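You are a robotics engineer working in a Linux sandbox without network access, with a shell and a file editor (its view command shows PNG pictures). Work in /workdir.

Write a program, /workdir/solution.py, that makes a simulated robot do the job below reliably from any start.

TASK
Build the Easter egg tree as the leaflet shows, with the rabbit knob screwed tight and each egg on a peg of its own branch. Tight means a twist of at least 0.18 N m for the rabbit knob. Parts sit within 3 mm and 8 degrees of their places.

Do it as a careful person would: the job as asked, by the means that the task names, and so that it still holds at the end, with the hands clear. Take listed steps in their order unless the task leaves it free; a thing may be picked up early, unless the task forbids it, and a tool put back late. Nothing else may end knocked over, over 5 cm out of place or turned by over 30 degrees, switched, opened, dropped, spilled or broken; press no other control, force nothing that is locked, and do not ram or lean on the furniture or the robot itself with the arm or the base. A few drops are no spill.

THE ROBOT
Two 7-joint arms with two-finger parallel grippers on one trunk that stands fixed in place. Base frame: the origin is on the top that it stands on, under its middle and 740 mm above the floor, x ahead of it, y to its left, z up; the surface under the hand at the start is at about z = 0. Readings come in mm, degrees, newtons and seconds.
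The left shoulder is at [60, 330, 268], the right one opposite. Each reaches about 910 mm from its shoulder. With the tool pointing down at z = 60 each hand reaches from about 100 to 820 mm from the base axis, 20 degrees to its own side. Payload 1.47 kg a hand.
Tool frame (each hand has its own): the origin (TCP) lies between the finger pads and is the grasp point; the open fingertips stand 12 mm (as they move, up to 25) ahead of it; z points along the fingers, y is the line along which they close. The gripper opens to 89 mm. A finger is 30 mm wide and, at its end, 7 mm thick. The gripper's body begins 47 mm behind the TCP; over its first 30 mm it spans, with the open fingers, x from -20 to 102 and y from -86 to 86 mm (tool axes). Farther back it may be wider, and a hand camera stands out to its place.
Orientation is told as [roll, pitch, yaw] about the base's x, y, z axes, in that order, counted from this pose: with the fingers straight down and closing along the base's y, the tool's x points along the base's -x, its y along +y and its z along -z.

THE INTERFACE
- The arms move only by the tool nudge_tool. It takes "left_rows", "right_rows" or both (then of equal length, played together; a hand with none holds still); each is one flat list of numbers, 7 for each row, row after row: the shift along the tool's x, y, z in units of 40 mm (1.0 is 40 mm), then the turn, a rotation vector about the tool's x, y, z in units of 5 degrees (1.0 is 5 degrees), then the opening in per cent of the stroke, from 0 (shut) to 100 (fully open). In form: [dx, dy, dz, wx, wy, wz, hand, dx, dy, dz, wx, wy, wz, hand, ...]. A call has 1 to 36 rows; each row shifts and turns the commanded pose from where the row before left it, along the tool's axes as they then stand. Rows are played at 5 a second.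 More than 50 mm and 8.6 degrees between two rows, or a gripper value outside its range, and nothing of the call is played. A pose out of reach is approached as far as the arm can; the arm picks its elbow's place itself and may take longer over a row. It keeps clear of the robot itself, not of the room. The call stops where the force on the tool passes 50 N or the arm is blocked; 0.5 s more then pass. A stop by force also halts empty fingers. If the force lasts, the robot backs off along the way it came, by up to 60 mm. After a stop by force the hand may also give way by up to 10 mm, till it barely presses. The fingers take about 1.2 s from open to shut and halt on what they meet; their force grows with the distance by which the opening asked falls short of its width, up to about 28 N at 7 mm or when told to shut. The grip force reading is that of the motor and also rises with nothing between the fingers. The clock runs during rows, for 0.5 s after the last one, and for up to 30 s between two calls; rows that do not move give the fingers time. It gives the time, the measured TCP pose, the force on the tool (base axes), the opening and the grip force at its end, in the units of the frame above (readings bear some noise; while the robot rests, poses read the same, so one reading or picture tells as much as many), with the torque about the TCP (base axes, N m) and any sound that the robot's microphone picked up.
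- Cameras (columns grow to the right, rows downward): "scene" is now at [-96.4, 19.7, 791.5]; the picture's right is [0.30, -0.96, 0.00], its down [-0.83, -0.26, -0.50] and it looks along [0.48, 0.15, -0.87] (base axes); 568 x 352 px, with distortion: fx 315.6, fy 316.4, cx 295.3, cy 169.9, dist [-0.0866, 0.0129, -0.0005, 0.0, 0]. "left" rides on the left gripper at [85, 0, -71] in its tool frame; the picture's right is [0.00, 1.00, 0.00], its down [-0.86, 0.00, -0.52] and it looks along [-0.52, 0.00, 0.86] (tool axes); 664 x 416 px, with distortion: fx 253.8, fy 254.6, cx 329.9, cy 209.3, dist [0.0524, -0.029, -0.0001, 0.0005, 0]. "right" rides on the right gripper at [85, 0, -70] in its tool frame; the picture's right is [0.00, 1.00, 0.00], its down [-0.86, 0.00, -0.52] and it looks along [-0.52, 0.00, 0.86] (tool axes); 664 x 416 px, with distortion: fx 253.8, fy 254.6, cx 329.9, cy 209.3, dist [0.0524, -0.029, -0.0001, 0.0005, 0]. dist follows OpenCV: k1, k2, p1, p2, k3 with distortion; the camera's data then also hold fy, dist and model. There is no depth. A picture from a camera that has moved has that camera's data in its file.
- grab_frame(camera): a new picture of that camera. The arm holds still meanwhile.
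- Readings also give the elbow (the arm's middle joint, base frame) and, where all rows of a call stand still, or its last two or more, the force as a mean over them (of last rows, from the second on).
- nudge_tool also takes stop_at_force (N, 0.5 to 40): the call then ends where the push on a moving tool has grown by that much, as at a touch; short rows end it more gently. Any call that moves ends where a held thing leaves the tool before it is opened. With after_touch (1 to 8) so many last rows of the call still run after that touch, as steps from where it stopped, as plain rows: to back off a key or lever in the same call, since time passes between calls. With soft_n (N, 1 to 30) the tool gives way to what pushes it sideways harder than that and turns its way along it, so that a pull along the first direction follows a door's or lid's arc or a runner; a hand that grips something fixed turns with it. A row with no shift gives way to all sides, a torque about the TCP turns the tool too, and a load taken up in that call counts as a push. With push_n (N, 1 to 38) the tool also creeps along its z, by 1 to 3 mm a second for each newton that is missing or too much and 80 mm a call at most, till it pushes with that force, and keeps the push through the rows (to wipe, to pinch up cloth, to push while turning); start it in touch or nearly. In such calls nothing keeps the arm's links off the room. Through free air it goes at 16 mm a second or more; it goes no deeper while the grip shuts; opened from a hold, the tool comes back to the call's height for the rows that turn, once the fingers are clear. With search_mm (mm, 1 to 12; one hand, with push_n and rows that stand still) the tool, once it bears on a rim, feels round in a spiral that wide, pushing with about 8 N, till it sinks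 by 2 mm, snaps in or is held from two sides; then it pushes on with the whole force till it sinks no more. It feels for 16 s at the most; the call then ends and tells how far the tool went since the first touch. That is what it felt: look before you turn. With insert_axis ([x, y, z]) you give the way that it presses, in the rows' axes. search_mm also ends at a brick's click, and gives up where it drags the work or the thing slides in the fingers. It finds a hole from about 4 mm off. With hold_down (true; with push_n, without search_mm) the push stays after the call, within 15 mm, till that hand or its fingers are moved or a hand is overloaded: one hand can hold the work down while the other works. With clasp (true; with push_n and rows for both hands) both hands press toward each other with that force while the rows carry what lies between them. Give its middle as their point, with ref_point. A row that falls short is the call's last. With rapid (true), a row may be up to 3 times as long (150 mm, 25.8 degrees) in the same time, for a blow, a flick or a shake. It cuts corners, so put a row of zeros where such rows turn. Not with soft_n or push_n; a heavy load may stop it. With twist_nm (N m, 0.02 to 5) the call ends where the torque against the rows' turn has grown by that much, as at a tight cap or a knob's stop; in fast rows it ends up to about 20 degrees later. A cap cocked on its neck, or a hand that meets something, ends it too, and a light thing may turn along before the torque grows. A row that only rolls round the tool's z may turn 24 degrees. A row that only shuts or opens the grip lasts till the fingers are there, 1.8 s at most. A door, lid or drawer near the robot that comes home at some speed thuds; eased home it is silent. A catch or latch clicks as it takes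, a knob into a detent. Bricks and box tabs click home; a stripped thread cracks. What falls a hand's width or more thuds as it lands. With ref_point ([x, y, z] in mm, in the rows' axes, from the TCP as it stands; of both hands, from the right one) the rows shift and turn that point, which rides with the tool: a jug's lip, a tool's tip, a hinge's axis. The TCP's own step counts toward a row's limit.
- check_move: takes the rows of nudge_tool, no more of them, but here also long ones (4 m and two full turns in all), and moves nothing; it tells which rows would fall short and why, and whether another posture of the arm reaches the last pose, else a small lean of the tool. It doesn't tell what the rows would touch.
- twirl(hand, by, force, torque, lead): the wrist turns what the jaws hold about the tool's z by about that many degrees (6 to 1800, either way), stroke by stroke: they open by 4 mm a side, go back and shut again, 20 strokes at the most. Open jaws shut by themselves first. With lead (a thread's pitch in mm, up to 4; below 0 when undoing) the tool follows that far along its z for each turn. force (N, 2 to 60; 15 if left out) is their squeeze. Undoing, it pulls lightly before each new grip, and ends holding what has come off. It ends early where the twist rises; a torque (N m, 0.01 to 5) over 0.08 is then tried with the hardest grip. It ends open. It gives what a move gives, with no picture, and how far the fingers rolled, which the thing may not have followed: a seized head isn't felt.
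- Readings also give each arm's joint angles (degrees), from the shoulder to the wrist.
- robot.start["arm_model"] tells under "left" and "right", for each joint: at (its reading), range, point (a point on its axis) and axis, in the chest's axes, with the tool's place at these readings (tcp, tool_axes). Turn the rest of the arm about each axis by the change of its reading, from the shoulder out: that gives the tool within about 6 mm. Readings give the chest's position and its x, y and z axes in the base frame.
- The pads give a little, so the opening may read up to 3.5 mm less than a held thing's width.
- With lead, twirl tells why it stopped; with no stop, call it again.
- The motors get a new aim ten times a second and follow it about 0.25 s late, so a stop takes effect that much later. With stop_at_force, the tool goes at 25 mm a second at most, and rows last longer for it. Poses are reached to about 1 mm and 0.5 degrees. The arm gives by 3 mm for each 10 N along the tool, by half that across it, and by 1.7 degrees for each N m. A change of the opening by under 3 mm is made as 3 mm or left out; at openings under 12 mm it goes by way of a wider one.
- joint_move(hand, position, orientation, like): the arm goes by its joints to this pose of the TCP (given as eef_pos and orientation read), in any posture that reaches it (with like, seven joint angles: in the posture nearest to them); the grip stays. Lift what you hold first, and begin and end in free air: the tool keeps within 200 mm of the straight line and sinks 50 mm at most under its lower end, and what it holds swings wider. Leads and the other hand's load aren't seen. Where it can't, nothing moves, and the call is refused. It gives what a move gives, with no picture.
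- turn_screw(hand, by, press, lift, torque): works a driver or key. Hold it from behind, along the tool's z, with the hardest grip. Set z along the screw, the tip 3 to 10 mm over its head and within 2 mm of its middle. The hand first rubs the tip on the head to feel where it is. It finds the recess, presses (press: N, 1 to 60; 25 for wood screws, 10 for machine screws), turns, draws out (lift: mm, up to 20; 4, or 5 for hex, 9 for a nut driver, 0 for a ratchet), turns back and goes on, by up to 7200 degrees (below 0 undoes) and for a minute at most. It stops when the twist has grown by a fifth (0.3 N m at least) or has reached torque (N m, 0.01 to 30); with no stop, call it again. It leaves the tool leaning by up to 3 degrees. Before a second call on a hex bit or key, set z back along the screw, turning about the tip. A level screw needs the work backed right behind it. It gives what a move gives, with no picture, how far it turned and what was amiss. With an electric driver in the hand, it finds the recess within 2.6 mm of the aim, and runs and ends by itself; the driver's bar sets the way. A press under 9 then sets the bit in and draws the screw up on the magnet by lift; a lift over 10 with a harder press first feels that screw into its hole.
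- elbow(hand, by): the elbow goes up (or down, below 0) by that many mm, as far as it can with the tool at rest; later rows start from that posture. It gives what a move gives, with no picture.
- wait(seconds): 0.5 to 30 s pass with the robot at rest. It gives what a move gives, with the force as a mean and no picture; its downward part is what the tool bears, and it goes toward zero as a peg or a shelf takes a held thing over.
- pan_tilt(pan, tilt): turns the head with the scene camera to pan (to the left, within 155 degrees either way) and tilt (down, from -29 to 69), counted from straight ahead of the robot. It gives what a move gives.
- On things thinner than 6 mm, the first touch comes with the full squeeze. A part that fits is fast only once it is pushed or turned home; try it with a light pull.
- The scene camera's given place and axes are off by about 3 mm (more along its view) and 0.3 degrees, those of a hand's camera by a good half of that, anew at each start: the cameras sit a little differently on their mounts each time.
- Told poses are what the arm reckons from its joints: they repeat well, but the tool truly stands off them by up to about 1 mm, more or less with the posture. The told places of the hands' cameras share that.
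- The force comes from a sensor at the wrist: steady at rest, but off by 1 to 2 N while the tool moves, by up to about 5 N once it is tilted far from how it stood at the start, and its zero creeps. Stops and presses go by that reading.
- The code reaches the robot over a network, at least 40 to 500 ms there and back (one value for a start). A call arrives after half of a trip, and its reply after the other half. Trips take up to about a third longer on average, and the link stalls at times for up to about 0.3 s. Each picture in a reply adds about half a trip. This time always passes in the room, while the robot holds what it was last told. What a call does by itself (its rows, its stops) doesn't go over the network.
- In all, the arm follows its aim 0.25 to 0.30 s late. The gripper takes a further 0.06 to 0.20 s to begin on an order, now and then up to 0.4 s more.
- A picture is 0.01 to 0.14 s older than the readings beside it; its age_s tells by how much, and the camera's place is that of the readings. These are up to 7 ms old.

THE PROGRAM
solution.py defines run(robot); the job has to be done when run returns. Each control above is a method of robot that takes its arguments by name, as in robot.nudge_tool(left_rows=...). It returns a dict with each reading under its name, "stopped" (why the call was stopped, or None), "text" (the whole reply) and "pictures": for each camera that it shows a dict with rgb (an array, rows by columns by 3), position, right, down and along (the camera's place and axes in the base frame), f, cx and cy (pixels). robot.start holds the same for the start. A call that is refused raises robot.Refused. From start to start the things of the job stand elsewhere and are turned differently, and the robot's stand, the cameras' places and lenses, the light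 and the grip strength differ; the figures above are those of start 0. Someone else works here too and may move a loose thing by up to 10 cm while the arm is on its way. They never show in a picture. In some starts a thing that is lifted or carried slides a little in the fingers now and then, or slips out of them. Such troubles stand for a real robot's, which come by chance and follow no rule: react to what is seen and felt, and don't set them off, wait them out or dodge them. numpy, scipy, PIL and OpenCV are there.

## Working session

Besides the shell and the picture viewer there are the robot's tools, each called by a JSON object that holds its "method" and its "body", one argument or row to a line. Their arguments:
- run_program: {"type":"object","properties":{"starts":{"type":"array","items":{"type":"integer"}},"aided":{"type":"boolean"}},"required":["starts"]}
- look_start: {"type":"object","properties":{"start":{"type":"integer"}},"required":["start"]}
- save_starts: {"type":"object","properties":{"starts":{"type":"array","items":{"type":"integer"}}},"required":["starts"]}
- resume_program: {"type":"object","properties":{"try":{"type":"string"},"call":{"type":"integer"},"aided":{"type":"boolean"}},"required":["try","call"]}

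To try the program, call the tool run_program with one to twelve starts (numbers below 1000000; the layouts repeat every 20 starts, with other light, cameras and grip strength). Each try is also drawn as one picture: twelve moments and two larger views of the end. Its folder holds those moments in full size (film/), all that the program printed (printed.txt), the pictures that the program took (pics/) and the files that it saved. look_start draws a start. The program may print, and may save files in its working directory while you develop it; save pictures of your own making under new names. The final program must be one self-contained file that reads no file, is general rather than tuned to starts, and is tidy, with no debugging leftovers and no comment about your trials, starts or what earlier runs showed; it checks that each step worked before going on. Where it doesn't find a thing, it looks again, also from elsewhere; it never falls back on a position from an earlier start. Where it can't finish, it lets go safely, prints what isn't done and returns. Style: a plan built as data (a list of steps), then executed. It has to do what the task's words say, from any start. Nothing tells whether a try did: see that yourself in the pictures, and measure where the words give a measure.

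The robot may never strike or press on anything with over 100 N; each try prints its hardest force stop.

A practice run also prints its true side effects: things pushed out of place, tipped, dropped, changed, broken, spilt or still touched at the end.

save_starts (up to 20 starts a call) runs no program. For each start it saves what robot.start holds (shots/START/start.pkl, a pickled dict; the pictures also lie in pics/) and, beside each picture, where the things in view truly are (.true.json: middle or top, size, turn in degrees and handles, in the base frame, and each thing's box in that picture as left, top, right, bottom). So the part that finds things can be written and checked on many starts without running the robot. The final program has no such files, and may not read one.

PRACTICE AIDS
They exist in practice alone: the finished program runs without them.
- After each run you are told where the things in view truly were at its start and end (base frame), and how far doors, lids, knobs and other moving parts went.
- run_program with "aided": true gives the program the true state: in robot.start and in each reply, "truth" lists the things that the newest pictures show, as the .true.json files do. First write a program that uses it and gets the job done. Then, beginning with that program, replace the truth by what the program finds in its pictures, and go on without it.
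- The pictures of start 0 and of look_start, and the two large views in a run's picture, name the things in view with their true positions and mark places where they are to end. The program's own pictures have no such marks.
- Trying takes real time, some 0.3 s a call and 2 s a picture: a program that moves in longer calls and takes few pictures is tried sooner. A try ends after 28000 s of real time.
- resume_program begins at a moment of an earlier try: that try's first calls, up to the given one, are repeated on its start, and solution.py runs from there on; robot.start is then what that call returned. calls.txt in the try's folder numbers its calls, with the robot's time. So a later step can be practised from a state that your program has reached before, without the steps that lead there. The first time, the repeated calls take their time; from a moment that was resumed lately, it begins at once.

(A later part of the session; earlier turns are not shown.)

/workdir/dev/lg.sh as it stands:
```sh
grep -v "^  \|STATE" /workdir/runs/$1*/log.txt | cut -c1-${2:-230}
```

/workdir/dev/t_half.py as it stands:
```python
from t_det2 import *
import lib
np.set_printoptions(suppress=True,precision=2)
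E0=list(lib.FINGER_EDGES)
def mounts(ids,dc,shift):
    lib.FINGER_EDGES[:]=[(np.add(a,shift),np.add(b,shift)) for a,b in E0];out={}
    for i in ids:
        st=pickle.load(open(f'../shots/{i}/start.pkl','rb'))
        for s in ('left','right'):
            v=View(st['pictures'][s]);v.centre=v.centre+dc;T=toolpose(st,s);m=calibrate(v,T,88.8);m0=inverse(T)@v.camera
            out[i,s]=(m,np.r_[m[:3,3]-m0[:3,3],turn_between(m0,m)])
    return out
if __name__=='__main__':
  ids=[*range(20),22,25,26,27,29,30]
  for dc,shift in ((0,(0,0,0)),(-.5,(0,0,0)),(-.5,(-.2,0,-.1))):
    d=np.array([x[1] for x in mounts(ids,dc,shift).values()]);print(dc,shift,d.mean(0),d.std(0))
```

```bash
cd /workdir/dev; sed -n 262,305p p8_plan.py; cat p5_arm.py; cat r.py t_st.py; python3 t_half.py
```

```text
                moves = [Move(hold.cost + a.cost + b.cost + abs(a.roll - b.roll) / 200, hand, thing, hold.pose,
                              a.tool, b.tool, rise, self.aside) for a in picks[hand] for b in places[hand]]
                moves = sorted((m for m in moves if not best or m.cost < best.cost - 0.3), key=lambda m: m.cost)
                best = next(filter(None, map(self.rehearse, itertools.islice(varied(moves), 8))), best)
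        return best

    def free_spots(self, thing):
        """Roomy places on the table, the handiest first."""
        grid = np.array([(x, y, 0.0) for x in range(130, 520, 25) for y in range(-560, 561, 25)])
        around = self.obstacles(but=thing)
        room = np.minimum((cdist(grid[:, :2], around.balls[:, :2]) - around.balls[:, 3]).min(1),
                          np.minimum(box_gaps(grid + 20 * Z, around.boxes).min(0), self.table.inset(grid) - 40))
        room[np.linalg.norm(grid - self.table.foot.pose[:3, 3], axis=1) < TREE_ROOM] = 0
        reach = np.array([np.linalg.norm(grid[:, :2] - hand.chain.shoulder[:2], axis=1) for hand in self.hands])
        merit = (np.minimum(room, 110) - np.maximum(np.abs(reach - 420) - 150, 0).sum(0) / 5
                 - np.linalg.norm(grid - thing.middle, axis=1) / 25)
        spots = []
        for k in np.argsort(-merit):
            if room[k] > 35 and all(np.linalg.norm(grid[k] - spot) > 70 for spot in spots):
                spots.append(grid[k])
        return spots[:8]

    def resting_poses(self, thing, upright):
        """Poses in which a part could be set down on the table."""
        shape, around = thing.shape, self.obstacles(but=thing)
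        if upright:
            turns = range(0, 180, 20) if shape.family == "branch" else (0,)
            poses = [spun(degrees, spot) for spot in self.free_spots(thing) for degrees in turns]
        else:
            poses = [lying(shape, spot, degrees) for spot in self.free_spots(thing) for degrees in range(0, 360, 30)]
        return [T for T in poses if around.gaps([shifted(T, 12 * Z)], shape.boxes).min() > 12]

    def way_down(self, hand):
        """A tool pose, with a clear way to it, in which the hand's load rests on the table; or None."""
        part = Thing(hand.load.kind, hand.tool @ hand.load.pose)
        for upright in (True, False) if part.shape.spins is ALL_ROUND else (True,):
            places = self.approaches(part, self.resting_poses(part, upright), inverse(hand.load.pose), SET_DOWN_RISE)[hand]
            roll = hand.chain.polar(hand.tool)[3]
            for place in sorted(places, key=lambda a: a.cost + abs(a.roll - roll) / 100)[:10]:
                if self.way(hand, shifted(place.tool, SET_DOWN_RISE * Z)):
                    return place.tool
        return None

    def shift_move(self, thing, target=None, rise=None, depth=2):
# ---------------------------------------------------------------- the arms' geometry

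def tool_pose(position, facing, lean=0.0):
    """The tool with its camera toward the heading `facing`; a lean above 0 tips the hand toward the camera."""
    return pose(position, turn((0, 0, facing)) @ turn((0, lean, 0)) * (1, -1, -1))


def facing_of(T):
    return heading(T[:3, 1]) + 90


def lean_of(T):
    return math.degrees(math.atan2(-T[2, 0], -T[2, 2]))


class Chain:
    """The joints of one arm. The methods take many postures at once, as rows of angles."""

    def __init__(self, model, chest):
        self.points = apply(chest, model["point"])
        self.axes = unit(np.array(model["axis"]) @ chest[:3, :3].T)
        self.rest = np.array(model["at"])
        self.rest_tool = chest @ pose(model["tcp"], nearest_rotation(model["tool_axes"]).T)
        self.low, self.high = np.array(model["range"]).T
        self.shoulder, self.sense = self.points[0], np.sign(self.axes[0, 2])
        self.twists = np.zeros((7, 4, 4))
        self.twists[:, :3, :3] = np.cross(np.eye(3), self.axes[:, None])
        self.twists[:, :3, 3] = np.cross(self.points, self.axes)

    def forward(self, joints):
        """The tool's pose, and a point on each joint's axis with its direction."""
        a = np.radians(joints - self.rest).T[..., None, None]
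        twists = self.twists[:, None]
        steps = np.eye(4) + np.sin(a) * twists + (1 - np.cos(a)) * (twists @ twists)
        links = np.stack(list(itertools.accumulate(steps, np.matmul)), 1)
        points = (links[..., :3, :3] @ self.points[..., None])[..., 0] + links[..., :3, 3]
        return links[:, -1] @ self.rest_tool, points, (links[..., :3, :3] @ self.axes[..., None])[..., 0]

    def toward(self, joints, targets, rounds):
        """The postures that reach the targets by the least turning of joints, and whether they do."""
        for _ in range(rounds):
            tool, points, axes = self.forward(joints)
            jacobian = np.concatenate([np.cross(axes, tool[:, None, :3, 3] - points) / 1000, axes], -1)
            swing = Rotation.from_matrix(targets[:, :3, :3] @ tool[:, :3, :3].swapaxes(1, 2)).as_rotvec()
            miss = np.c_[(targets[:, :3, 3] - tool[:, :3, 3]) / 1000, swing]
            pull = np.linalg.solve(jacobian.swapaxes(1, 2) @ jacobian + 1e-5 * np.eye(6), miss[..., None])
            step = np.degrees(jacobian @ pull)[..., 0]
            joints = joints + step * np.minimum(1, 25 / (np.abs(step).max(1, keepdims=True) + 1e-9))
        return joints, np.abs(step).max(1) < 1.5

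    def plain(self, targets, swivel=0.0):
        """The postures at the targets with the elbow up, or swung aside by `swivel`."""
        seeds = []
        for T in targets:
            azimuth = self.polar(shifted(T, -200 * T[:3, 2]))[1]
            roll = wrapped(facing_of(T) - azimuth)
            seeds.append([self.sense * azimuth - swivel, 0, swivel, 120, 0, 60, -self.sense * roll])
        return self.toward(np.array(seeds), np.array(targets), 14)

    def follow(self, joints, path):
        """The postures that the arm passes on a path, or None if it cannot keep to it."""
        postures = [np.asarray(joints, float)]
        for T in path:
            joints, reached = self.toward(postures[-1][None], T[None], 2)
            if not reached[0] or self.slack(joints)[0] < 0 or np.abs(joints[0] - postures[-1]).max() > 22:
                return None
            postures.append(joints[0])
        return np.array(postures)

    def slack(self, joints):
        """How many degrees are left before a joint comes near its stop or the arm near full stretch."""
        return np.minimum(np.minimum(joints - self.low, self.high - joints).min(-1) - 5, joints[..., 3] - 32)

    def polar(self, T):
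        """A tool pose as distance and azimuth from the shoulder, height, facing from that azimuth, and lean."""
        offset = T[:2, 3] - self.shoulder[:2]
        return np.array([np.linalg.norm(offset), heading(offset), T[2, 3], wrapped(facing_of(T) - heading(offset)),
                         lean_of(T)])

    def from_polar(self, distance, azimuth, height, roll, lean):
        position = apply(spun(azimuth, (*self.shoulder[:2], 0)), (distance, 0, height))
        return tool_pose(position, azimuth + roll, lean)

    def path(self, waypoints, stride=36.0):
        """Poses through the waypoints, a stride apart at most, that swing round the shoulder."""
        poses = []
        for a, b in itertools.pairwise(waypoints):
            start, end = self.polar(a), self.polar(b)
            change = end - start
            if abs(change[3]) > 330:
                change[3] = wrapped(change[3])
            length = math.hypot(change[0], change[2], math.radians(change[1]) * max(start[0], end[0]))
            count = math.ceil(max(length, 4.6 * math.hypot(change[1] + change[3], change[4])) / stride)
            poses += [self.from_polar(*(start + change * k / count)) for k in range(1, count)] + [b]
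        return poses

    def balls(self, joints):
        """Balls that cover the links from the upper arm to the wrist."""
        _, points, _ = self.forward(joints)
        spans = [(0, 2, 0.5, 72), (0, 2, 0.8, 72), (2, 3, 0.5, 92), (3, 4, 0.25, 72), (3, 4, 0.5, 64), (3, 4, 0.75, 60),
                 (4, 5, 0, 62)]
        balls = [np.c_[points[:, a] + share * (points[:, b] - points[:, a]), np.full(len(points), radius)]
                 for a, b, share, radius in spans]
        tool = self.forward(joints)[0]
        balls += [np.c_[tool[:, :3, 3] - back * tool[:, :3, 2], np.full(len(points), 46)] for back in (190, 245)]
        return np.stack(balls, 1)

    def column_balls(self):
        """Balls that cover the arm's foot and column, with the room that the robot keeps round them."""
        return np.array([(*self.shoulder[:2], z, 67) for z in np.linspace(10, self.shoulder[2], 9)])

    def resting_balls(self, joints):
        """Balls that cover the shoulder's housing and the links, with the room that the robot keeps round them."""
        axis = self.forward(joints[None])[2][0, 1] * self.sense
        housing = [(*(self.shoulder + out * axis + up * Z), 68) for out, up in ((35, 0), (70, 0), (60, 60), (25, 90))]
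        return np.r_[housing, self.balls(joints[None])[0] + (0, 0, 0, 20)]


def hand_boxes(opening):
    return [*finger_boxes(opening), *BODY_BOXES, *CAMERA_BOXES]


class Obstacles:
    """What a hand has to keep clear of: balls, large boxes and the table."""

    def __init__(self, balls, boxes):
        self.balls, self.boxes = np.concatenate([np.zeros((0, 4)), *balls]), boxes

    def gaps(self, tools, boxes):
        """For each box riding on the tool, its least distance from anything over these poses."""
        tools, points = np.array(tools), corners(boxes)
        local = (self.balls[:, :3] - tools[:, None, :3, 3]) @ tools[:, :3, :3]
        radii = np.broadcast_to(self.balls[:, 3], local.shape[:2])
        outside = np.maximum(points.min((0, 1)) - local, local - points.max((0, 1))).max(-1)
        near = outside - radii < 30
        gaps = (box_gaps(local[near], boxes) - radii[near]).min(1, initial=30)
        points = points[:, None] @ tools[:, :3, :3].swapaxes(1, 2) + tools[:, None, :3, 3]
        return np.minimum(gaps, np.minimum(box_gaps(points, self.boxes).min(0), points[..., 2] + 1).min((1, 2)))

    def arm_gap(self, chain, postures):
        """For each posture, the least distance of the arm's links from anything but its own base."""
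        links = chain.balls(postures)
        others = self.balls[np.linalg.norm(self.balls[:, :2] - chain.shoulder[:2], axis=1) > 60]
        apart = cdist(links[..., :3].reshape(-1, 3), others[:, :3]) - others[:, 3]
        gaps = np.minimum(apart.min(1).reshape(links.shape[:2]), box_gaps(links[..., :3], self.boxes).min(0))
        return (np.minimum(gaps, links[..., 2]) - links[..., 3]).min(1)


def _run(robot):
    print("Not done:", [describe(s) for s in _resume(robot, FROM[0], FROM[1]).carry_out()])
import pickle, sys, time
from lib import *
import lib
class Fake:
    class Refused(Exception): pass
def state(folder,n):
    class U(pickle.Unpickler):
        def persistent_load(s,k): return Fake()
        def find_class(s,m,name): return getattr(lib,name) if name in ("Builder","Hand","Chain","Table","Planner","Thing","Shape","Piece","View","Move","Step","Place","Grasp","Obstacles") else super().find_class(m,name)
    b,name=U(open(f"/workdir/runs/{folder}/state{n:03d}.pkl","rb")).load()
    for t in [*b.table.things(), *(h.load for h in b.hands if h.load)]: t.shape = SHAPES[t.kind]
    return b
np.set_printoptions(suppress=True,precision=1,linewidth=200)
0 (0, 0, 0) [ 0.06  0.3  -0.17 -0.03  0.02  0.01] [1.3  1.01 1.69 0.09 0.02 0.06]
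-0.5 (0, 0, 0) [ 0.21  0.13 -0.07 -0.01  0.03  0.01] [1.3  1.01 1.68 0.08 0.02 0.06]
-0.5 (-0.2, 0, -0.1) [ 0.02  0.13 -0.17 -0.01  0.02  0.01] [1.3  1.01 1.68 0.08 0.02 0.06]
```

```bash
cd /workdir/dev; cat p6_find.py; sh lg.sh 023_start22 200 | tail -60
```

```text
# ---------------------------------------------------------------- finding things

LEAFLET_WIDTH, LEAFLET_LENGTH, LEAFLET_LEAN = 420.0, 305.0, 30.0
# The leaflet stands in the middle of the table's far side; these are counted from its foot.
TABLE_LOW, TABLE_HIGH, WALL = np.array([-560.0, -620.0]), np.array([213.0, 620.0]), 228.0
FARTHEST = 1660.0
MAST_BOXES = [box((-52, -52, 0), (52, 52, 110)), box((-120, -28, 110), (30, 28, 390))]

Sighting = namedtuple("Sighting", "thing support colour contrast share")


def find_leaflet(views):
    """The place on the table of the middle of the leaflet's lower edge: a bright sheet on a darker ground."""
    half, slope = LEAFLET_WIDTH / 2, turn((0, LEAFLET_LEAN, 0))
    rim = [((0, y, 6), -Z) for y in np.linspace(-half + 10, half - 10, 16)]
    rim += [((0, side * half, z), side * Y) for side in (-1, 1) for z in np.linspace(15, 130, 8)]
    places = np.array([(x, y, 0.0) for x in range(400, 700, 5) for y in range(-250, 400, 5)])
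    score = np.zeros(len(places))
    for view in views:
        inner, outer = (view.project(places[:, None] + np.array([p + step * n for p, n in rim]) @ slope.T)
                        for step in (-5, 8))
        seen = ((inner > 0) & (inner < view.size - 1)).all(-1)
        step = view.sample(view.light, inner) - view.sample(view.light, outer)
        score += ((np.clip(step, -0.2, 0.6) - 0.1) * seen).sum(1)
    return places[score.argmax()] if score.max() > 6 else None


def table_tone(view):
    grid = np.array([(x, y, 0.0) for x in np.linspace(130, 480, 16) for y in np.linspace(-430, 430, 36)])
    return np.median(view.sample(view.chroma, view.project(grid[view.shows(grid)])), axis=0)


def lying(shape, position, direction):
    """The pose of a round part that lies on its side at a position on the ground, its top toward a heading."""
    middle = np.add(position, (0, 0, shape.width / 2))
    return spun(direction, middle) @ pose(axes=turn((0, 90, 0))) @ pose((0, 0, -shape.middle))


def foot_guess(view, mask):
    """The pose at which the foot's plate takes in the most white within a mask, and leaves the least round it."""
    grid = np.stack(np.meshgrid(np.arange(0, 800, 4), np.arange(-700, 700, 4), PLATE_TOP - 5), -1)[:, :, 0]
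    white = view.sample(view.tone("white") * mask, view.project(grid))
    offsets = np.stack(np.meshgrid(np.arange(-140, 141, 4), np.arange(-140, 141, 4), 0), -1)[:, :, 0]
    gaps = box_gaps(offsets, [(spun(degrees), SHAPES["foot"].boxes[0][1]) for degrees in range(0, 180, 4)])
    scores = np.array([cv2.filter2D(white, -1, (gap < 0) - 2.0 * ((gap > 8) & (gap < 28))) for gap in gaps])
    k, row, column = np.unravel_index(scores.argmax(), scores.shape)
    return spun(4 * k, grid[row, column] * (1, 1, 0))


def guesses(view, shape, pixels, ground):
    """Poses of the shape that a patch of its colour may stand for, the likeliest first."""
    spots = view.on_level(pixels, ground + shape.middle)[:, :2]
    centre, sides, direction = cv2.minAreaRect(spots.astype(np.float32))
    if shape.family == "branch":
        length, width = 2 * shape.boxes[0][1][:2]
        fits = -25 < max(sides) - length < 30 and min(sides) > 0.6 * width
        return [spun(direction + 90 * (sides[1] > sides[0]), (*centre, ground))] if fits else []
    if max(sides) > 150 or min(sides) < 0.45 * shape.width:
        return []
    centre = np.r_[view.on_level(pixels.mean(0, keepdims=True), ground + shape.middle)[0, :2], ground]
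    axis = heading(np.linalg.eigh(np.cov(spots.T))[1][:, 1])
    on_side = [lying(shape, centre, axis + k) for k in (0, 180, 90, 270)]
    return [*on_side, pose(centre)] if shape.family == "knob" else [pose(centre), *on_side]


def measure(thing, view, other_boxes, reach=10.0):
    """Fits a thing that rests on level ground to one view."""
    shape = thing.shape
    spin = 0 if thing.upright and shape.spins is ALL_ROUND else 8 if thing.upright else 25
    sigma = np.array([reach, reach, 0, 0, 0, spin], float)
    found = fit(view, thing.pose, shape, sigma, other_boxes, reach)
    seen = Thing(thing.kind, found.pose, float(np.sum((view.eye - thing.middle) ** 2) / view.eye[2]))
    return Sighting(seen, found.support, *colour_match(view, found.pose, shape, other_boxes))


def whole_branch(view, branch, other_boxes):
    """Whether the view shows both ends of the branch, and the hole half way between them."""
    half = BRANCH_LENGTHS[branch.kind] / 2
    beyond = apply(branch.pose, [(x, 0, BRANCH_THICKNESS) for x in (-half - 9, half + 9)])
    hole, *wood = view.sample(view.light, view.project(apply(branch.pose, [(x, 0, BRANCH_THICKNESS) for x in (0, -15, 15)])))
    ends = view.shows(beyond, other_boxes) & (view.sample(view.tone("green"), view.project(beyond)) < 0.5)
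    return ends.all() and hole < min(wood) - 0.12


def covers(view, boxes, pixels):
    """Which of the pixels lie on the boxes as the view shows them."""
    if not boxes or not pixels.size:
        return np.zeros(len(pixels), bool)
    margin = 2 + 1 / view.pixels_per_mm(boxes[0][0][:3, 3])
    return crosses(view.eye + 2000 * view.rays(pixels), view.eye, [(middle, half + margin) for middle, half in boxes])


def patches(view, pixels, boxes=(), bridge=1):
    """The patches that some pixels make beside the boxes, the largest first; gaps of `bridge` pixels are closed."""
    pixels = pixels[~covers(view, boxes, pixels)]
    mask = np.zeros(view.light.shape, np.uint8)
    mask[pixels[:, 1], pixels[:, 0]] = 1
    for operation, size in ((cv2.MORPH_OPEN, 3), (cv2.MORPH_CLOSE, bridge)):
        mask = cv2.morphologyEx(mask, operation, np.ones((size, size), np.uint8))
    _, labels, stats, _ = cv2.connectedComponentsWithStats(mask, connectivity=4)
    large = [label for label, area in enumerate(stats[:, cv2.CC_STAT_AREA]) if label and area >= 25]
    return sorted((np.argwhere(labels == label)[:, ::-1] for label in large), key=len, reverse=True)


def convincing(seen, support=0.45):
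    return seen.support > support and seen.contrast > 0.45


def identify(view, tone, pixels, ground, other_boxes, expected):
    """The part that explains a patch of colour best, if any does and enough of it shows.

    Agreeing with an earlier view counts in favour; an egg or bead that has fallen over needs stronger signs.
    """
    trials = []
    for region in (pixels, *(pixels[covers(view, old.boxes, pixels)] for old in expected)):
        trials = trials or [Thing(kind, T) for kind, shape in SHAPES.items() if shape.tone == tone and kind != "foot"
                            for T in guesses(view, shape, region, ground)]
    best, best_score = None, 0.0
    for trial in (*expected, *trials):
        seen, family = measure(trial, view, other_boxes), trial.shape.family
        familiar = any(alike(old, seen.thing) for old in expected)
        fallen = family != "knob" and not trial.upright
        if not convincing(seen, 0.65 if fallen and not familiar else 0.45):
            continue
        score = (seen.support + seen.contrast + 2 * covers(view, seen.thing.boxes, pixels[::4]).mean() + 0.3 * familiar
                 - fallen * (0.1 + seen.thing.distance / 1000) - 0.1 * (family == "knob" and trial.upright))
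        if score > best_score:
            best, best_score = seen, score
        if score > 3.6 and family != "knob":
            break
    if best and tone == "green":
        return best if best.share >= 0.8 and whole_branch(view, best.thing, other_boxes) else None
    return best if best and best.share >= 0.6 else None


class Table:
    """What is known of the table: the leaflet, the foot, the parts built onto it and the loose parts.

    `ghosts` are parts that seemed to be there from afar, but were not on a closer look.
    """

    def __init__(self, leaflet):
        self.leaflet = leaflet
        half = LEAFLET_WIDTH / 2 + 4
        self.fixtures = [*moved_boxes(pose(leaflet, turn((0, LEAFLET_LEAN, 0))),
                                      [box((-3, -half, -60), (140, half, LEAFLET_LENGTH + 4))]),
                         box((leaflet[0] + WALL, -2000, -100), (leaflet[0] + WALL + 500, 2000, 1500))]
        self.foot, self.built, self.loose, self.ghosts = None, {}, [], []

    @property
    def tree(self):
        return [self.foot, *self.built.values()] if self.foot else []

    def things(self, but=None):
        return [thing for thing in (*self.tree, *self.loose) if thing is not but]

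    def boxes(self, but=None):
        return [self.fixtures[0], *(b for thing in self.things(but) for b in thing.boxes)]

    def tree_boxes(self, tone):
        """The boxes of the post, and of what else on the tree has that colour."""
        post = self.foot.boxes[1:] if self.foot else []
        return [*(b for thing in self.tree if thing.shape.tone == tone for b in thing.boxes), *post]

    def inset(self, points):
        """How far inside the table's edges the points lie."""
        offset = np.asarray(points)[..., :2] - self.leaflet[:2]
        return np.minimum(offset - TABLE_LOW, TABLE_HIGH - offset).min(-1)

    def ground(self, point):
        """The height of what a part at this point would rest on: the foot's plate or the table."""
        return PLATE_TOP if self.foot and box_gaps(point * (1, 1, 0) + Z, self.foot.boxes[:1])[0] < 0 else 0.0

    def move_tree(self, foot):
        """Takes a new measurement of the foot, and the parts built onto it along with it."""
        found = foot.pose if angle(foot.pose[:3, 0], self.foot.pose[:3, 0]) < 90 else foot.pose @ spun(180)
        for thing in self.built.values():
            thing.pose = found @ inverse(self.foot.pose) @ thing.pose
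        self.foot.pose, self.foot.distance = found, foot.distance

    def carrier(self, place):
        return next(thing for thing in self.built.values() if thing.kind == place.on)

    def target(self, place):
        if place.on:
            return self.carrier(place).pose @ pose((place.end * peg_reach(place.on), 0, place.height))
        return self.foot.pose @ spun(place.turn, (0, 0, place.height))

    def add(self, place):
        self.built[place] = Thing(place.kind, self.target(place))

    def forget(self, thing):
        self.loose = [other for other in self.loose if other is not thing]
        self.ghosts.append(thing)

    def impossible(self, thing):
        """Whether a part would have to be inside the foot, or lie inside a standing part."""
        solid = self.tree[:1] if thing.upright else [other for other in self.things(but=thing) if other.upright]
        return any(overlap(thing, other) for other in solid)

    def neighbours(self, things):
        """The loose parts that lie close to these, the closest first."""
        others = [other for other in self.loose if other not in things]
        gaps = [min(gap_between(other, thing) for thing in things) for other in others]
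        return [others[k] for k in np.argsort(gaps) if gaps[k] < 60]

    def open_ground(self, view):
        """The mask of the pixels that look onto the table's top with no fixture or arm before it."""
        grid = np.dstack(np.meshgrid(*(np.arange(1.5, length, 4) for length in view.size)))
        spots = view.on_level(grid.reshape(-1, 2), 18)
        free = (self.inset(spots) > 5) & view.shows(spots, self.fixtures[:1], margin=2)
        return cv2.resize(free.reshape(grid.shape[:2]).astype(np.uint8), view.size, interpolation=cv2.INTER_NEAREST)

    def observe_foot(self, view, ground):
        """Brings the foot up to date from a view; the parts built onto it hide some of it."""
        shape = SHAPES["foot"]
        if self.foot:
            riding = [b for thing in self.built.values() for b in moved_boxes(inverse(self.foot.pose), thing.boxes)]
            shape = shape._replace(boxes=shape.boxes + riding)
            seen = measure(Thing("foot", self.foot.pose, shape=shape), view, self.fixtures[:1])
            if convincing(seen) and seen.share > 0.8 and seen.thing.distance < self.foot.distance:
                self.move_tree(seen.thing)
            if convincing(seen) or seen.share < 0.4:
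                return
        seen = measure(Thing("foot", foot_guess(view, ground), shape=shape), view, self.fixtures[:1])
        if convincing(seen) and seen.share > 0.8:
            self.foot = self.foot or seen.thing
            self.move_tree(seen.thing)

    def sightings(self, view, ground, near, radius):
        """The loose parts that a view shows on the open ground, within a radius of a point."""
        found = []
        for tone in (*EGG_COLOURS, "green", "white", "wood"):
            pixels, bridge = np.argwhere(ground & (view.tone(tone) > 0.5))[:, ::-1], 7 if tone in EGG_COLOURS else 1
            queue = patches(view, pixels, self.tree_boxes(tone), bridge)
            for patch in queue:
                sample = patch[::1 + len(patch) // 600].astype(float)
                middle = view.on_level(sample, 18).mean(0)
                if len(patch) < 200 * view.pixels_per_mm(middle) ** 2 or np.linalg.norm((middle - near)[:2]) > radius:
                    continue
                screens = [self.fixtures[0], *(b for thing in (*self.tree, *found) for b in thing.boxes)]
                expected = [thing for thing in self.loose
                            if thing.shape.tone == tone and covers(view, thing.boxes, sample).mean() > 0.15]
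                seen = identify(view, tone, sample, self.ground(view.on_level(sample, PLATE_TOP + 12).mean(0)), screens, expected)
                if seen and seen.thing.distance < FARTHEST:
                    found.append(seen.thing)
                    queue += patches(view, patch, seen.thing.boxes, bridge)
        return [thing for thing in found
                if not any(alike(ghost, thing) and thing.distance > ghost.distance - 50 for ghost in self.ghosts)]

    def observe(self, view, near=np.zeros(3), radius=2000.0):
        """Brings the loose parts up to date from a view, and returns those that it shows."""
        shown, ground = [], self.open_ground(view)
        self.observe_foot(view, ground)
        for thing in self.sightings(view, ground, near, radius):
            same = [old for old in self.loose if old.shape.tone == thing.shape.tone and overlap(old, thing)]
            self.ghosts += [old for old in same if old.distance > thing.distance + 100 and not alike(old, thing)]
            if same and thing.distance > same[0].distance + 100 and alike(same[0], thing):
                thing = same[0]
            self.loose = [old for old in self.loose if old not in same] + [thing]
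            shown.append(thing)
        self.loose = [thing for thing in self.loose if not self.impossible(thing)]
        for thing in [t for t in self.loose if t not in shown and np.linalg.norm((t.middle - near)[:2]) < radius]:
            seen = measure(thing, view, self.boxes(but=thing))
            if seen.share > 0.4 and convincing(seen, 0.5):
                if seen.thing.distance < thing.distance + 100:
                    thing.pose, thing.distance = seen.thing.pose, seen.thing.distance
                shown.append(thing)
            elif seen.share > 0.5 and seen.contrast < 0.25:
                self.loose.remove(thing)
        return shown


def gap_between(a, b):
    return (cdist(a.balls[:, :3], b.balls[:, :3]) - a.balls[:, 3:] - b.balls[:, 3]).min()


def overlap(a, b):
    """Whether two measurements put their parts in the same space."""
    return gap_between(a, b) < -7


def alike(a, b):
    """Whether two measurements agree, as well as they can from where they were taken."""
    return (a.kind == b.kind and angle(a.pose[:3, 2], b.pose[:3, 2]) < 20
            and np.linalg.norm((a.middle - b.middle)[:2]) < 2 + 0.015 * max(a.distance, b.distance))


Done: survey
Done: site foot
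 PICK #7 t=16 rabbit knob [429.  74.  16.] left c=6.0 off=19 lean=90 roll=-97>-90 J3=0 aside=60 to [505. 327.  35.]
 L #16 load s=0.82 n=66 k=1 moved [-0.7 -0.   0.1  0.   1.2  0. ] err None None
Done: make room
 PICK #20 t=46 longest branch [280. 267.   7.] right c=7.1 off=76 lean=-0 roll=-66>33 J3=0 aside=135 to [329.  86.  67.]
 R #31 foot s=1.00 n=104 k=1 moved [-0.6  0.7] -0.1 err [-1.2  1. ] -0.2
 L #31 load s=0.81 n=174 k=1 moved [-0.7 -0.1  0.2  0.1 -0.1 -0.2] err [ 0.6  0.6 -0.8] tilt 0 vs 0.5
 D #35 True [-0.5 -0.6 -0.8]free
 C #38 longest branch s=0.81 n=134 k=1 colour 0.84 contrast 0.84 share 0.95 dz 0.2
Done: thread longest branch
 PICK #38 t=94 bead [187.  78.  17.] right c=5.0 off=11 lean=41 roll=-12>22 J3=-0 aside=60 to [331.  21.  87.]
 R #49 foot s=0.85 n=156 k=1 moved [1.3 0.1] -0.2 err [0.1 1.1] -0.3
 L #49 load s=0.77 n=84 k=245 moved [ 1.   0.1 -0.8 -0.1  1.2  0.1] err [1.7 0.3 0.3] tilt 0 vs 1.2
 D #53 True [0.8 0.5 0.3]free
 C #56 bead none colour 0.68 contrast 0.68 share 0.12 dz 0.0
Done: thread bead
 PICK #56 t=140 long branch [436. 422.   7.] left c=7.2 off=76 lean=-0 roll=-15>42 J3=0 aside=60 to [405.  11. 115.]
 R #67 foot s=1.00 n=96 k=1 moved [ 0.1 -1.9] 0.2 err [1.2 0.2] -0.1
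 L #67 load s=0.91 n=143 k=1 moved [ 0.7 -0.5 -0.3  0.   0.   0.2] err [ 0.5 -0.5  0.2] tilt 0 vs 0.1
 D #83 False [  0.2  -0.2 104.3][-0.2  0.4 -0.2] [  1.9  -0.2 102.9][ 2.2  0.1 -0.5] [  4.1  -0.3 103.6][-0.1  0.2  0.2] [ -1.8  -0.3 100. ][-0.2  0.2 -0.4] [-0.4  1.3 84.8][ 0.4 -0.8 -1.4] [ 0.3  0.4
 R #85 foot s=0.99 n=96 k=1 moved [ 2.6 -0.7] -0.0 err [0.9 0.5] -0.1
 L #85 load s=0.76 n=117 k=245 moved [ -0.8   0.2 -10.7   0.   -7.6  -0.2] err [ 0.4  0.1 -0.4] tilt 8 vs 7.9
Setback in step 'thread long branch': the long branch has slid too far between the fingers
Setback in step 'thread long branch': there is no place to set the long branch down
Setback in step 'thread long branch': there is no place to set the long branch down
Setback in step 'thread long branch': there is no place to set the long branch down
Setback in step 'thread long branch': there is no place to set the long branch down
Setback in step 'thread long branch': there is no place to set the long branch down
Setback in step 'thread long branch': there is no place to set the long branch down
Setback in step 'thread long branch': there is no place to set the long branch down
Setback in step 'thread long branch': there is no place to set the long branch down
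While standing back: there is no place to set the long branch down
* #95 heard: thud
Not done: thread long branch; thread bead; thread short branch; thread bead; thread shortest branch; screw on rabbit knob; peg pink egg; peg pink egg; peg blue egg; peg blue egg; peg yellow egg; peg y
```

```bash
cd /workdir/dev; grep -n "" ../runs/023_start22/log.txt | sed -n '/#64 /,/#86 /p' | cut -c1-330; python3 t_rel.py 023
```

```text
135:  #64 t=161 nudge l n=2  p=[512.2, 417.2, 27.2] o=[0.1, -0.1, 176.5] F=[0.4, 0.1, 0.0] M=[-0.03, 0.01, -0.01] w=28.0 q=[-10, 19, 0, 131, 0, 31, -15] 
136:      lag [ 0.45  0.29 -0.05] [-0.21 -0.09  0.45]
137:  #65 t=163 nudge l n=5  p=[512.1, 417.2, 96.6] o=[0.1, -0.1, 176.5] F=[0.3, 0.3, -0.6] M=[-0.05, -0.01, 0.01] w=28.0 q=[-10, 9, -1, 129, 0, 42, -14] 
138:      lag [ 0.35  0.29 -0.15] [-0.21 -0.09  0.45]
139:  #66 t=168 nudge l n=20  p=[407.0, 10.1, 258.5] o=[0.2, -0.2, 180.0] F=[0.3, 0.2, -0.4] M=[-0.03, -0.01, 0.0] w=28.0 q=[17, -1, 26, 113, 1, 68, 42] 
140:      lag [ 1.89 -0.52  0.25] [-0.2   0.2   0.33]
141:  #67 picture left
142: R #67 foot s=1.00 n=96 k=1 moved [ 0.1 -1.9] 0.2 err [1.2 0.2] -0.1
143: L #67 load s=0.91 n=143 k=1 moved [ 0.7 -0.5 -0.3  0.   0.   0.2] err [ 0.5 -0.5  0.2] tilt 0 vs 0.1
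144:  #68 t=169 nudge l n=2  p=[407.0, 9.4, 253.7] o=[0.1, -0.1, -179.6] F=[0.4, 0.2, -0.4] M=[-0.04, 0.0, 0.01] w=28.0 q=[17, 0, 26, 113, 0, 67, 43] 
145:      lag [ 2.27  0.31 -0.2 ] [ 0.02 -0.02  0.15]
146:  #69 t=171 nudge l n=5 {'stop_at_force': 4} p=[404.2, 9.0, 241.3] o=[0.1, -0.1, -179.6] F=[0.4, 0.2, -0.4] M=[-0.05, 0.02, -0.01] w=28.0 q=[17, 0, 26, 115, 0, 65, 43] 
147:      lag [1.75 0.22 0.4 ] [ 0.04 -0.04  0.3 ]
148:  #70 t=174 nudge l n=36 {'stop_at_force': 4.0} p=[404.9, 8.9, 219.2] o=[0.0, -0.4, -179.9] F=[0.2, 0.6, -0.6] M=[-0.05, -0.01, -0.02] w=28.0 q=[17, 1, 26, 117, 0, 62, 43] stopped in row 14 (left hand): TOUCH
149:      lag [ 1.92  0.04 -0.05] [-0.    0.24  0.15]
150:  #71 t=176 nudge l n=4  p=[407.4, 8.6, 223.7] o=[0.1, 0.1, -179.3] F=[-1.7, 0.1, 0.0] M=[-0.03, 0.08, 0.0] w=28.0 q=[17, 1, 26, 117, 0, 62, 44] 
151:      lag [ 1.17 -0.49  0.5 ] [ 0.02 -0.22  0.45]
152:  #72 t=178 nudge l n=32 {'stop_at_force': 4.0} p=[406.6, 8.9, 217.8] o=[0.1, -0.6, -179.9] F=[0.5, 0.2, -0.5] M=[-0.03, 0.01, 0.0] w=28.0 q=[17, 2, 26, 117, 0, 62, 43] stopped in row 8 (left hand): TOUCH
153:      lag [ 1.11 -0.5  -0.21] [-0.1   0.34  0.13]
154:  #73 t=180 nudge l n=3  p=[408.7, 8.8, 221.8] o=[0.1, 0.0, -179.9] F=[0.4, 0.2, -0.6] M=[-0.04, 0.01, 0.0] w=28.0 q=[17, 1, 26, 117, 0, 62, 43] 
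155:      lag [ 0.9  -0.15  0.  ] [ 0.02 -0.12 -0.15]
156:  #74 t=182 nudge l n=31 {'stop_at_force': 4.0} p=[408.8, 8.8, 218.5] o=[0.1, -0.4, -179.5] F=[0.3, 0.4, -0.4] M=[-0.07, 0.0, 0.01] w=28.0 q=[17, 2, 26, 117, 0, 62, 44] stopped in row 6 (left hand): TOUCH
157:      lag [ 1.41 -0.23 -0.14] [-0.1   0.22  0.18]
158:  #75 t=183 nudge l n=4  p=[404.3, 9.2, 223.0] o=[0.2, -0.2, -179.5] F=[0.6, 0.2, -0.4] M=[-0.02, 0.04, 0.01] w=28.0 q=[17, 1, 26, 117, 0, 62, 43] 
159:      lag [1.07 0.12 0.5 ] [-0.08  0.08  0.25]
160:  #76 t=186 nudge l n=32 {'stop_at_force': 4.0} p=[402.9, 8.8, 214.9] o=[0.2, -0.2, 180.0] F=[0.4, 0.4, -0.8] M=[-0.07, 0.01, 0.0] w=28.0 q=[17, 1, 26, 118, 0, 61, 43] stopped in row 9 (left hand): TOUCH
161:      lag [ 0.73 -0.16 -0.13] [-0.17  0.16 -0.  ]
162:  #77 t=187 nudge l n=4  p=[405.6, 10.7, 219.7] o=[0.3, 0.0, -179.5] F=[0.5, 0.2, -0.5] M=[-0.04, 0.03, 0.0] w=28.0 q=[17, 1, 26, 118, 0, 62, 43] 
163:      lag [0.88 0.11 0.8 ] [-0.18 -0.12  0.25]
164:  #78 t=190 nudge l n=29 {'stop_at_force': 4.0} p=[404.3, 10.4, 199.7] o=[0.2, 0.1, -179.9] F=[0.9, -0.6, -1.9] M=[-0.05, -0.16, 0.01] w=28.0 q=[17, 2, 26, 120, -1, 58, 44] stopped in row 9 (left hand): TOUCH
165:      lag [ 0.46 -0.08 -0.2 ] [-0.2  -0.34  0.1 ]
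166:  #79 t=191 nudge l n=3  p=[405.7, 9.5, 204.7] o=[0.3, -0.1, -179.6] F=[-1.7, 1.1, -0.4] M=[-0.03, 0.04, -0.08] w=28.0 q=[17, 2, 26, 119, 0, 59, 44] 
167:      lag [ 1.  -0.1  1. ] [-0.18 -0.02  0.15]
168:  #80 t=192 nudge l n=22 {'stop_at_force': 4.0} p=[405.0, 9.5, 200.0] o=[0.3, -0.1, -179.7] F=[-0.3, 0.2, -2.0] M=[-0.01, -0.17, 0.03] w=28.0 q=[17, 2, 26, 120, -1, 58, 44] stopped in row 3 (left hand): TOUCH
169:      lag [ 0.34 -0.1   0.04] [-0.27 -0.02  0.06]
170:  #81 t=194 nudge l n=3  p=[406.6, 9.0, 204.7] o=[0.3, -0.3, -179.6] F=[-0.5, 1.9, -0.3] M=[-0.02, 0.05, -0.14] w=28.0 q=[17, 2, 26, 119, -1, 59, 44] 
171:      lag [0.59 0.15 0.7 ] [-0.18  0.18  0.15]
172:  #82 t=195 nudge l n=23 {'stop_at_force': 4.0} p=[406.2, 8.7, 200.2] o=[0.3, -0.2, -179.7] F=[0.0, 0.4, -1.4] M=[-0.02, -0.11, 0.01] w=28.0 q=[17, 2, 26, 119, -1, 59, 44] stopped in row 3 (left hand): TOUCH
173:      lag [ 0.22 -0.14 -0.25] [-0.27  0.09  0.06]
174:  #83 t=196 nudge l n=3  p=[407.7, 8.3, 204.3] o=[0.3, -0.4, -179.8] F=[-0.6, 1.1, -0.4] M=[-0.02, 0.03, -0.06] w=28.0 q=[17, 2, 26, 118, -1, 60, 44] 
175:      lag [1.12 0.74 0.1 ] [-0.18  0.28 -0.05]
176: D #83 False [  0.2  -0.2 104.3][-0.2  0.4 -0.2] [  1.9  -0.2 102.9][ 2.2  0.1 -0.5] [  4.1  -0.3 103.6][-0.1  0.2  0.2] [ -1.8  -0.3 100. ][-0.2  0.2 -0.4] [-0.4  1.3 84.8][ 0.4 -0.8 -1.4] [ 0.3  0.4 85.1][ 1.4 -0.9 -1.6] [ 1.5 -0.4 85.3][ 0.5 -1.5 -1.1]
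177:  #84 t=198 nudge l n=5  p=[406.0, 9.2, 258.1] o=[0.3, -0.4, -179.7] F=[0.6, 0.3, -0.5] M=[-0.03, 0.04, 0.0] w=28.0 q=[17, -1, 25, 112, 1, 68, 42] 
178:      lag [1.27 0.11 0.2 ] [-0.18  0.28  0.05]
179:  #85 picture left
180: R #85 foot s=0.99 n=96 k=1 moved [ 2.6 -0.7] -0.0 err [0.9 0.5] -0.1
181: L #85 load s=0.76 n=117 k=245 moved [ -0.8   0.2 -10.7   0.   -7.6  -0.2] err [ 0.4  0.1 -0.4] tilt 8 vs 7.9
182:Setback in step 'thread long branch': the long branch has slid too far between the fingers
183: STATE 85 recover
184:  #86 picture left
('bead', False) 4 rel [-0.64 -0.27] [0.61 0.31] load [ 0.28  0.2  -0.33] target [0.91 0.47] moved [-0.4   0.22  0.15]
('bead', True) 12 rel [ 0.2  -0.05] [1.01 0.4 ] load [ 0.64  0.17 -0.07] target [0.44 0.21] moved [-0.37  0.27 -0.05]
('branch', False) 23 rel [-0.62 -0.63] [0.76 0.55] load [ 0.6   0.19 -0.11] target [1.21 0.82] moved [-0.33 -0.04 -0.06]
('egg', False) 39 rel [-0.57 -0.02] [0.61 0.69] load [0.25 0.13 0.17] target [0.82 0.16] moved [-0.41  0.05 -0.3 ]
('egg', True) 1 rel [0.4  0.71] [0. 0.] load [-0.2  0.8  0.8] target [-0.6   0.09] moved [-0.5  0.3 -0.4]
('knob', False) 3 rel [-0.6  -0.15] [0.19 0.43] load [ 0.17  0.2  -0.57] target [0.77 0.35] moved [-0.57  0.3  -0.2 ]
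('22', 'l') 2 rel [-0.6  -0.55] [0.1  0.15] load [ 0.45 -0.2  -0.1 ] target [1.05 0.35] moved [-0.05 -5.5  -3.8 ]
('22', 'r') 2 rel [ 0.11 -0.24] [0.5  0.36] load [ 1.15  0.45 -0.25] target [1.04 0.69] moved [ 0.15 -0.3   0.55]
('25', 'l') 12 rel [-0.4   0.05] [0.72 0.35] load [0.56 0.07 0.11] target [0.96 0.02] moved [-0.3  -0.09  0.  ]
('25', 'r') 4 rel [-0.25 -0.09] [0.48 0.17] load [0.3  0.6  0.08] target [0.55 0.69] moved [-0.47 -0.03 -0.33]
('26', 'l') 10 rel [-0.22 -0.46] [0.57 0.53] load [ 0.23  0.21 -0.48] target [0.45 0.67] moved [-0.57  0.72 -0.3 ]
('26', 'r') 6 rel [-0.61 -0.64] [0.68 0.55] load [0.12 0.   0.32] target [0.73 0.64] moved [-0.25  0.07 -0.25]
('27', 'l') 12 rel [-0.56 -0.59] [0.72 0.9 ] load [0.24 0.13 0.05] target [0.8  0.73] moved [-0.47  0.07 -0.02]
('27', 'r') 3 rel [-0.51  0.21] [0.35 0.16] load [ 0.07 -0.03 -0.47] target [ 0.57 -0.25] moved [-0.77  0.47 -0.27]
('29', 'l') 7 rel [-0.49  0.75] [0.65 0.25] load [-0.09  0.44  0.17] target [ 0.4  -0.31] moved [-0.27  0.04 -0.1 ]
('29', 'r') 9 rel [-1.   -0.36] [0.79 0.48] load [ 0.64 -0.16  0.03] target [1.64 0.21] moved [-0.53  0.09 -0.07]
('30', 'l') 9 rel [-0.64 -0.16] [0.62 0.5 ] load [0.23 0.44 0.19] target [0.87 0.6 ] moved [-0.32  0.71  0.17]
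('30', 'r') 6 rel [ 0.15 -0.19] [1.26 0.6 ] load [1.35 0.1  0.1 ] target [1.2  0.29] moved [-0.32  0.3  -0.18]
```

```bash
cd /workdir/dev; grep -l soft_n *.py old*/*.py; cat t_det2.py | head -40; cat t_reg.py | head -40; ls ../runs; ls ../runs/023_start22/pics | head; ls ../shots; nproc
```

```text
from t_det import *
NAME={'egg tree foot':'foot','wooden bead':'bead'}
def kind_of(n): return NAME.get(n,n.replace(' peg','').replace('wooden ',''))
def truth_of(i):
    out=[]
    for s in ('scene','left','right'):
        for t in json.load(open(f'../shots/{i}/pics/000_{s}.true.json'))['things']:
            if not any(t['name']==o['name'] and t['centre']==o['centre'] for o in out): out.append(t)
    return out
def compare(things,truth):
    msg=[];errs=[];left=list(things)
    for t in truth:
        k=kind_of(t['name']);c=[x for x in left if x.kind==k and np.linalg.norm(x.middle[:2]-t['centre'][:2])<25]
        if not c: msg.append(f"MISS {k} {t['centre']}");continue
        x=c[0];left.remove(x);e=np.linalg.norm(x.middle[:2]-t['centre'][:2]);errs.append(e)
        if x.upright==(k=='rabbit knob'): msg.append(f'ATT {k} d={x.distance:.0f}')
        if x.shape.spins is not ALL_ROUND and abs((heading(x.pose[:3,0])-t['yaw']+90)%180-90)>3: msg.append(f'YAW {k}')
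    return msg+[f'EXTRA {x.kind} {x.middle.round()} up={x.upright} d={x.distance:.0f}' for x in left],np.round(sorted(errs)[-3:],1)
if __name__=='__main__':
  for i in map(int,sys.argv[1:] or range(20)):
    st=pickle.load(open(f'../shots/{i}/start.pkl','rb'));V=views_of(st)
    tb=Table(find_leaflet(V.values()));t=time.time()
    for v in V.values(): tb.observe(v)
    print(i,len(tb.things()),round(time.time()-t,1),*compare(tb.things(),truth_of(i)))
"""python3 t_reg.py pattern tones out: sightings in all saved views against what was known"""
from t_slide import *
import multiprocessing as mp
def table_of(d):
    tb=Table(d['leaflet'])
    for i,(k,T,l) in enumerate(d['things']):
        if k=='foot': tb.foot=Thing(k,T,300)
        elif l: tb.loose.append(Thing(k,T,300))
        else: tb.built[i]=Thing(k,T)
    return tb
NAME={'egg tree foot':'foot','wooden bead':'bead'}
kind_of=lambda n:NAME.get(n,n.replace(' peg',''))
def one(f):
    run=f.rsplit('/',1)[0];n=int(f.split('/')[-1][1:4]);v,d=vload(run,n)
    if d['load'] or not any(l for k,T,l in d['things']): return []
    tb=table_of(d);out=[];tag=f'{run[-11:]}:{n} {d["side"][0]}'
    v.screens=v.screens+[b for y in (330,-330) for b in moved_boxes(pose((60,y,0)),BASE_BOXES)]
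    col=tb.open_ground(v);f0=tb.foot and tb.foot.pose.copy()
    if tb.foot:
        tb.observe_foot(v,col)
        if separation(f0,tb.foot.pose)>4: out.append((tag,'foot',f'MOVED {separation(f0,tb.foot.pose):.0f}',0))
    found=tb.sightings(v,col,np.zeros(3),2000)
    truth=[t for t in d['truth'] if t['centre'][2]<35]
    for x in found:
        if x.kind=='foot' or tb.impossible(x): continue
        c=[t for t in truth if kind_of(t['name'])==x.kind and np.linalg.norm(x.middle[:2]-t['centre'][:2])<30]
        k=[o for o in tb.loose if o.kind==x.kind and np.linalg.norm(x.middle-o.middle)<30]
        if c:
            up=c[0]['tilt']<20;e=np.linalg.norm(apply(x.pose,(0,0,x.shape.height/2))[:2]-c[0]['centre'][:2])
            out.append((tag,x.kind,'ok' if up==x.upright and e<4+x.distance/80 else f'WRONG up={x.upright} e={e:.0f}',round(x.distance)))
        elif k: out.append((tag,x.kind,'ok' if k[0].upright==x.upright else f'DIFFERS up={x.upright}',round(x.distance)))
        else: out.append((tag,x.kind,f'EXTRA {x.middle.round()} up={x.upright}',round(x.distance)))
    for o in tb.loose:
        dist=np.sum((v.eye-o.middle)**2)/v.eye[2]
        if not any(x.kind==o.kind and np.linalg.norm(x.middle-o.middle)<30 for x in found) and v.shows(corners(o.boxes).reshape(-1,3),tb.boxes(but=o)).mean()>.9:
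            out.append((tag,o.kind,'MISS' if dist>400 else 'NEARMISS',round(dist)))
    return out
if __name__=='__main__':
    fs=sorted(f for p in sys.argv[1].split(',') for f in glob.glob(f'/workdir/runs/{p}*/v*.pkl'))
    with mp.Pool(2) as p: R=[r for rs in p.map(one,fs,8) for r in rs]
003_start13
004_start0
005_start0
006_start0
007_start0
008_start0
009_start0
010_start0
011_start0
012_start0
013_start0
014_start0
015_start1
015_start2
015_start3
016_start3
017_start8
018_start3
019_start3
020_start0
020_start8
021_start21
021_start22
021_start23
021_start24
021_start28
021_start31
023_start22
023_start25
023_start26
023_start27
023_start29
023_start30
000_left.json
000_left.png
000_right.json
000_right.png
000_scene.json
000_scene.png
006_scene.json
006_scene.png
008_left.json
008_left.png
0
1
10
11
12
13
14
15
16
17
18
19
2
22
25
26
27
29
3
30
4
5
6
7
8
9
2
```

```bash
cd /workdir/dev; cat t_slide.py t_det.py | head -70; cat t_bias2.py | head -40
```

```text
from vt import *
import lib,re
def vload(run,n):
    d=pickle.load(open(f'{run}/v{n:03d}.pkl','rb'))
    c=sorted(glob.glob(f'{run}/pics/*_{d["side"]}.png'))
    best=min(c,key=lambda p:np.linalg.norm(np.array(json.load(open(p[:-4]+'.json'))['position'])-d['camera'][:3,3])+abs(int(p.split('/')[-1][:3])-n)*.3)
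    v=View(pic(best));v.camera=d['camera'];v.screens=d['screens'];v.table_tone=d['tone'];v.tool=d['tool'];return v,d
def cases(pattern):
    for f in sorted(glob.glob(f'/workdir/runs/{pattern}/d*_load.jpg')):
        run=f.rsplit('/',1)[0];n=int(f.split('/')[-1][1:4]);v,d=vload(run,n)
        things=[Thing(k,T) for k,T,l in d['things']]
        yield run.split('/')[-1],n,v,d,moved_boxes(inverse(v.tool),[b for t in things for b in t.boxes])
_settle=lib.settle;PER=[]
def settle(view,T,start,matches,sigma,pivot):
    f=_settle(view,T,start,matches,sigma,pivot)
    PER[:]=[(len(m.weights),round(float(np.mean((m.weights>.15)&(np.abs(((m.pixels-view.project(apply(f.pose,m.points)))*m.normals).sum(1))<.9))),2)) for m in matches]
    return f
lib.settle=settle
if __name__=='__main__':
  for run,n,v,d,boxes in cases(sys.argv[1]):
    k,T=d['load'];own=v.seen_from(v.tool);print(run,n,k)
    for x,z,t in ((0,0,0),(6,0,0),(0,5,0),(0,0,6)):
        P=pose((x,0,z),turn((0,t,0)))@T
        f=fit(own,P,SHAPES[k],(3,.5,1.5,.5,1.5,.5),boxes)
        print('   ',(x,z,t),'s=%.2f'%f.support,(f.pose[:3,3]-T[:3,3]).round(1),turn_between(T,f.pose)[1].round(1),PER)
from vt import *
def arm_screens(st):
    chest=pose(st['chest position'],np.array(st['chest axes']).T);out=[0]
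    for s in ('left','right'):
        c=Chain(st['arm_model'][s],chest)
        B=np.r_[c.column_balls()[1::2],c.resting_balls(np.array(st[s+'_joint angles']))]-(0,0,0,17)
        out.append((s,[box(b[:3]-b[3]*.9,b[:3]+b[3]*.9) for b in B],moved_boxes(toolpose(st,s),finger_boxes(88.8,2)+BODY_BOXES),moved_boxes(toolpose(st,s),CAMERA_BOXES)))
    return out
def views_of(st):
    A=arm_screens(st);V={}
    for s in ('scene','left','right'):
        v=View(st['pictures'][s])
        if s!='scene': v.camera=toolpose(st,s)@calibrate(v,toolpose(st,s),88.8)
        v.screens=MAST_BOXES+[b for y in (330,-330) for b in moved_boxes(pose((60,y,0)),BASE_BOXES)]+[b for n,l,h,c in A[1:] for b in l+h+(c if n!=s else [])]
        v.table_tone=table_tone(v);V[s]=v
    return V
if __name__=='__main__':
  ims=[];strips=[]
  for i in range(20):
    st=pickle.load(open(f'../shots/{i}/start.pkl','rb'));V=views_of(st)
    t=time.time();L=find_leaflet(V.values());print(i,'leaflet',L,round(time.time()-t,2),[v.table_tone for v in V.values()])
    F=pose(L,turn((0,30,0)))
    v=min((V['left'],V['right']),key=lambda v:(not v.shows(apply(F,[(0,-170,50)]))[0],np.linalg.norm(v.eye-apply(F,(0,-170,50)))))
    ys,zs=np.meshgrid(np.arange(-40,-225,-.5),np.arange(110,-10,-.5));strips.append(v.sample(v.rgb,v.project(apply(F,np.stack([0*ys,ys,zs],-1))),cv2.INTER_CUBIC).clip(0,255).astype(np.uint8))
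  sheet(strips,'../pics/a.png',5,rot=0)
from t_st import *
import glob,re,json
np.set_printoptions(suppress=True,precision=2,linewidth=200)
for run in sorted(glob.glob('/workdir/runs/'+sys.argv[1]+'*')):
    log=open(run+'/log.txt').read().split('\n');last={};out={'left':[],'right':[]};errs={'left':[],'right':[]}
    n=sorted(glob.glob(run+'/state*'))[0];b=state(run.split('/')[-1],int(n[-7:-4]));H={h.side:h for h in b.hands}
    for l in log:
        m=re.match(r'  #(\d+) t=\d+ \w+ ([lr]) .*?p=(\[.*?\]) o=(\[.*?\])',l)
        if m: last[m[2]]=pose(eval(m[3]),Rotation.from_euler('xyz',eval(m[4]),degrees=True).as_matrix()@DOWN)
        m=re.match(r'  #(\d+) picture (left|right)',l)
        if m and m[2][0] in last:
            d=pickle.load(open(f'{run}/v{int(m[1]):03d}.pkl','rb'));side=m[2]
            out[side].append((last[side[0]],d['tool']@H[side].mount))
        m=re.match(r' L #\d+ load s=0\.[789].* err \[(.*?)\]',l)
        if m:
            T=last[side[0]];e=np.array(m[1].split(),float);diff=(d['tool']-T)[:3,3]@spun(facing_of(T))[:3,:3]
            errs[side].append(np.r_[e,e-diff])
    for side,a in out.items():
        A=np.concatenate([np.c_[T[:3,:3],np.eye(3)] for T,C in a]);y=np.concatenate([(C-T)[:3,3] for T,C in a])
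        x=np.linalg.lstsq(A,y,rcond=None)[0];e=np.array(errs[side])
        print(run[-7:],side,len(a),'m',x[:3],'c',x[3:],'res %.2f'%(A@x-y).std(),'load err cam/reading',e.mean(0) if len(e) else '',e.std(0) if len(e) else '')
```

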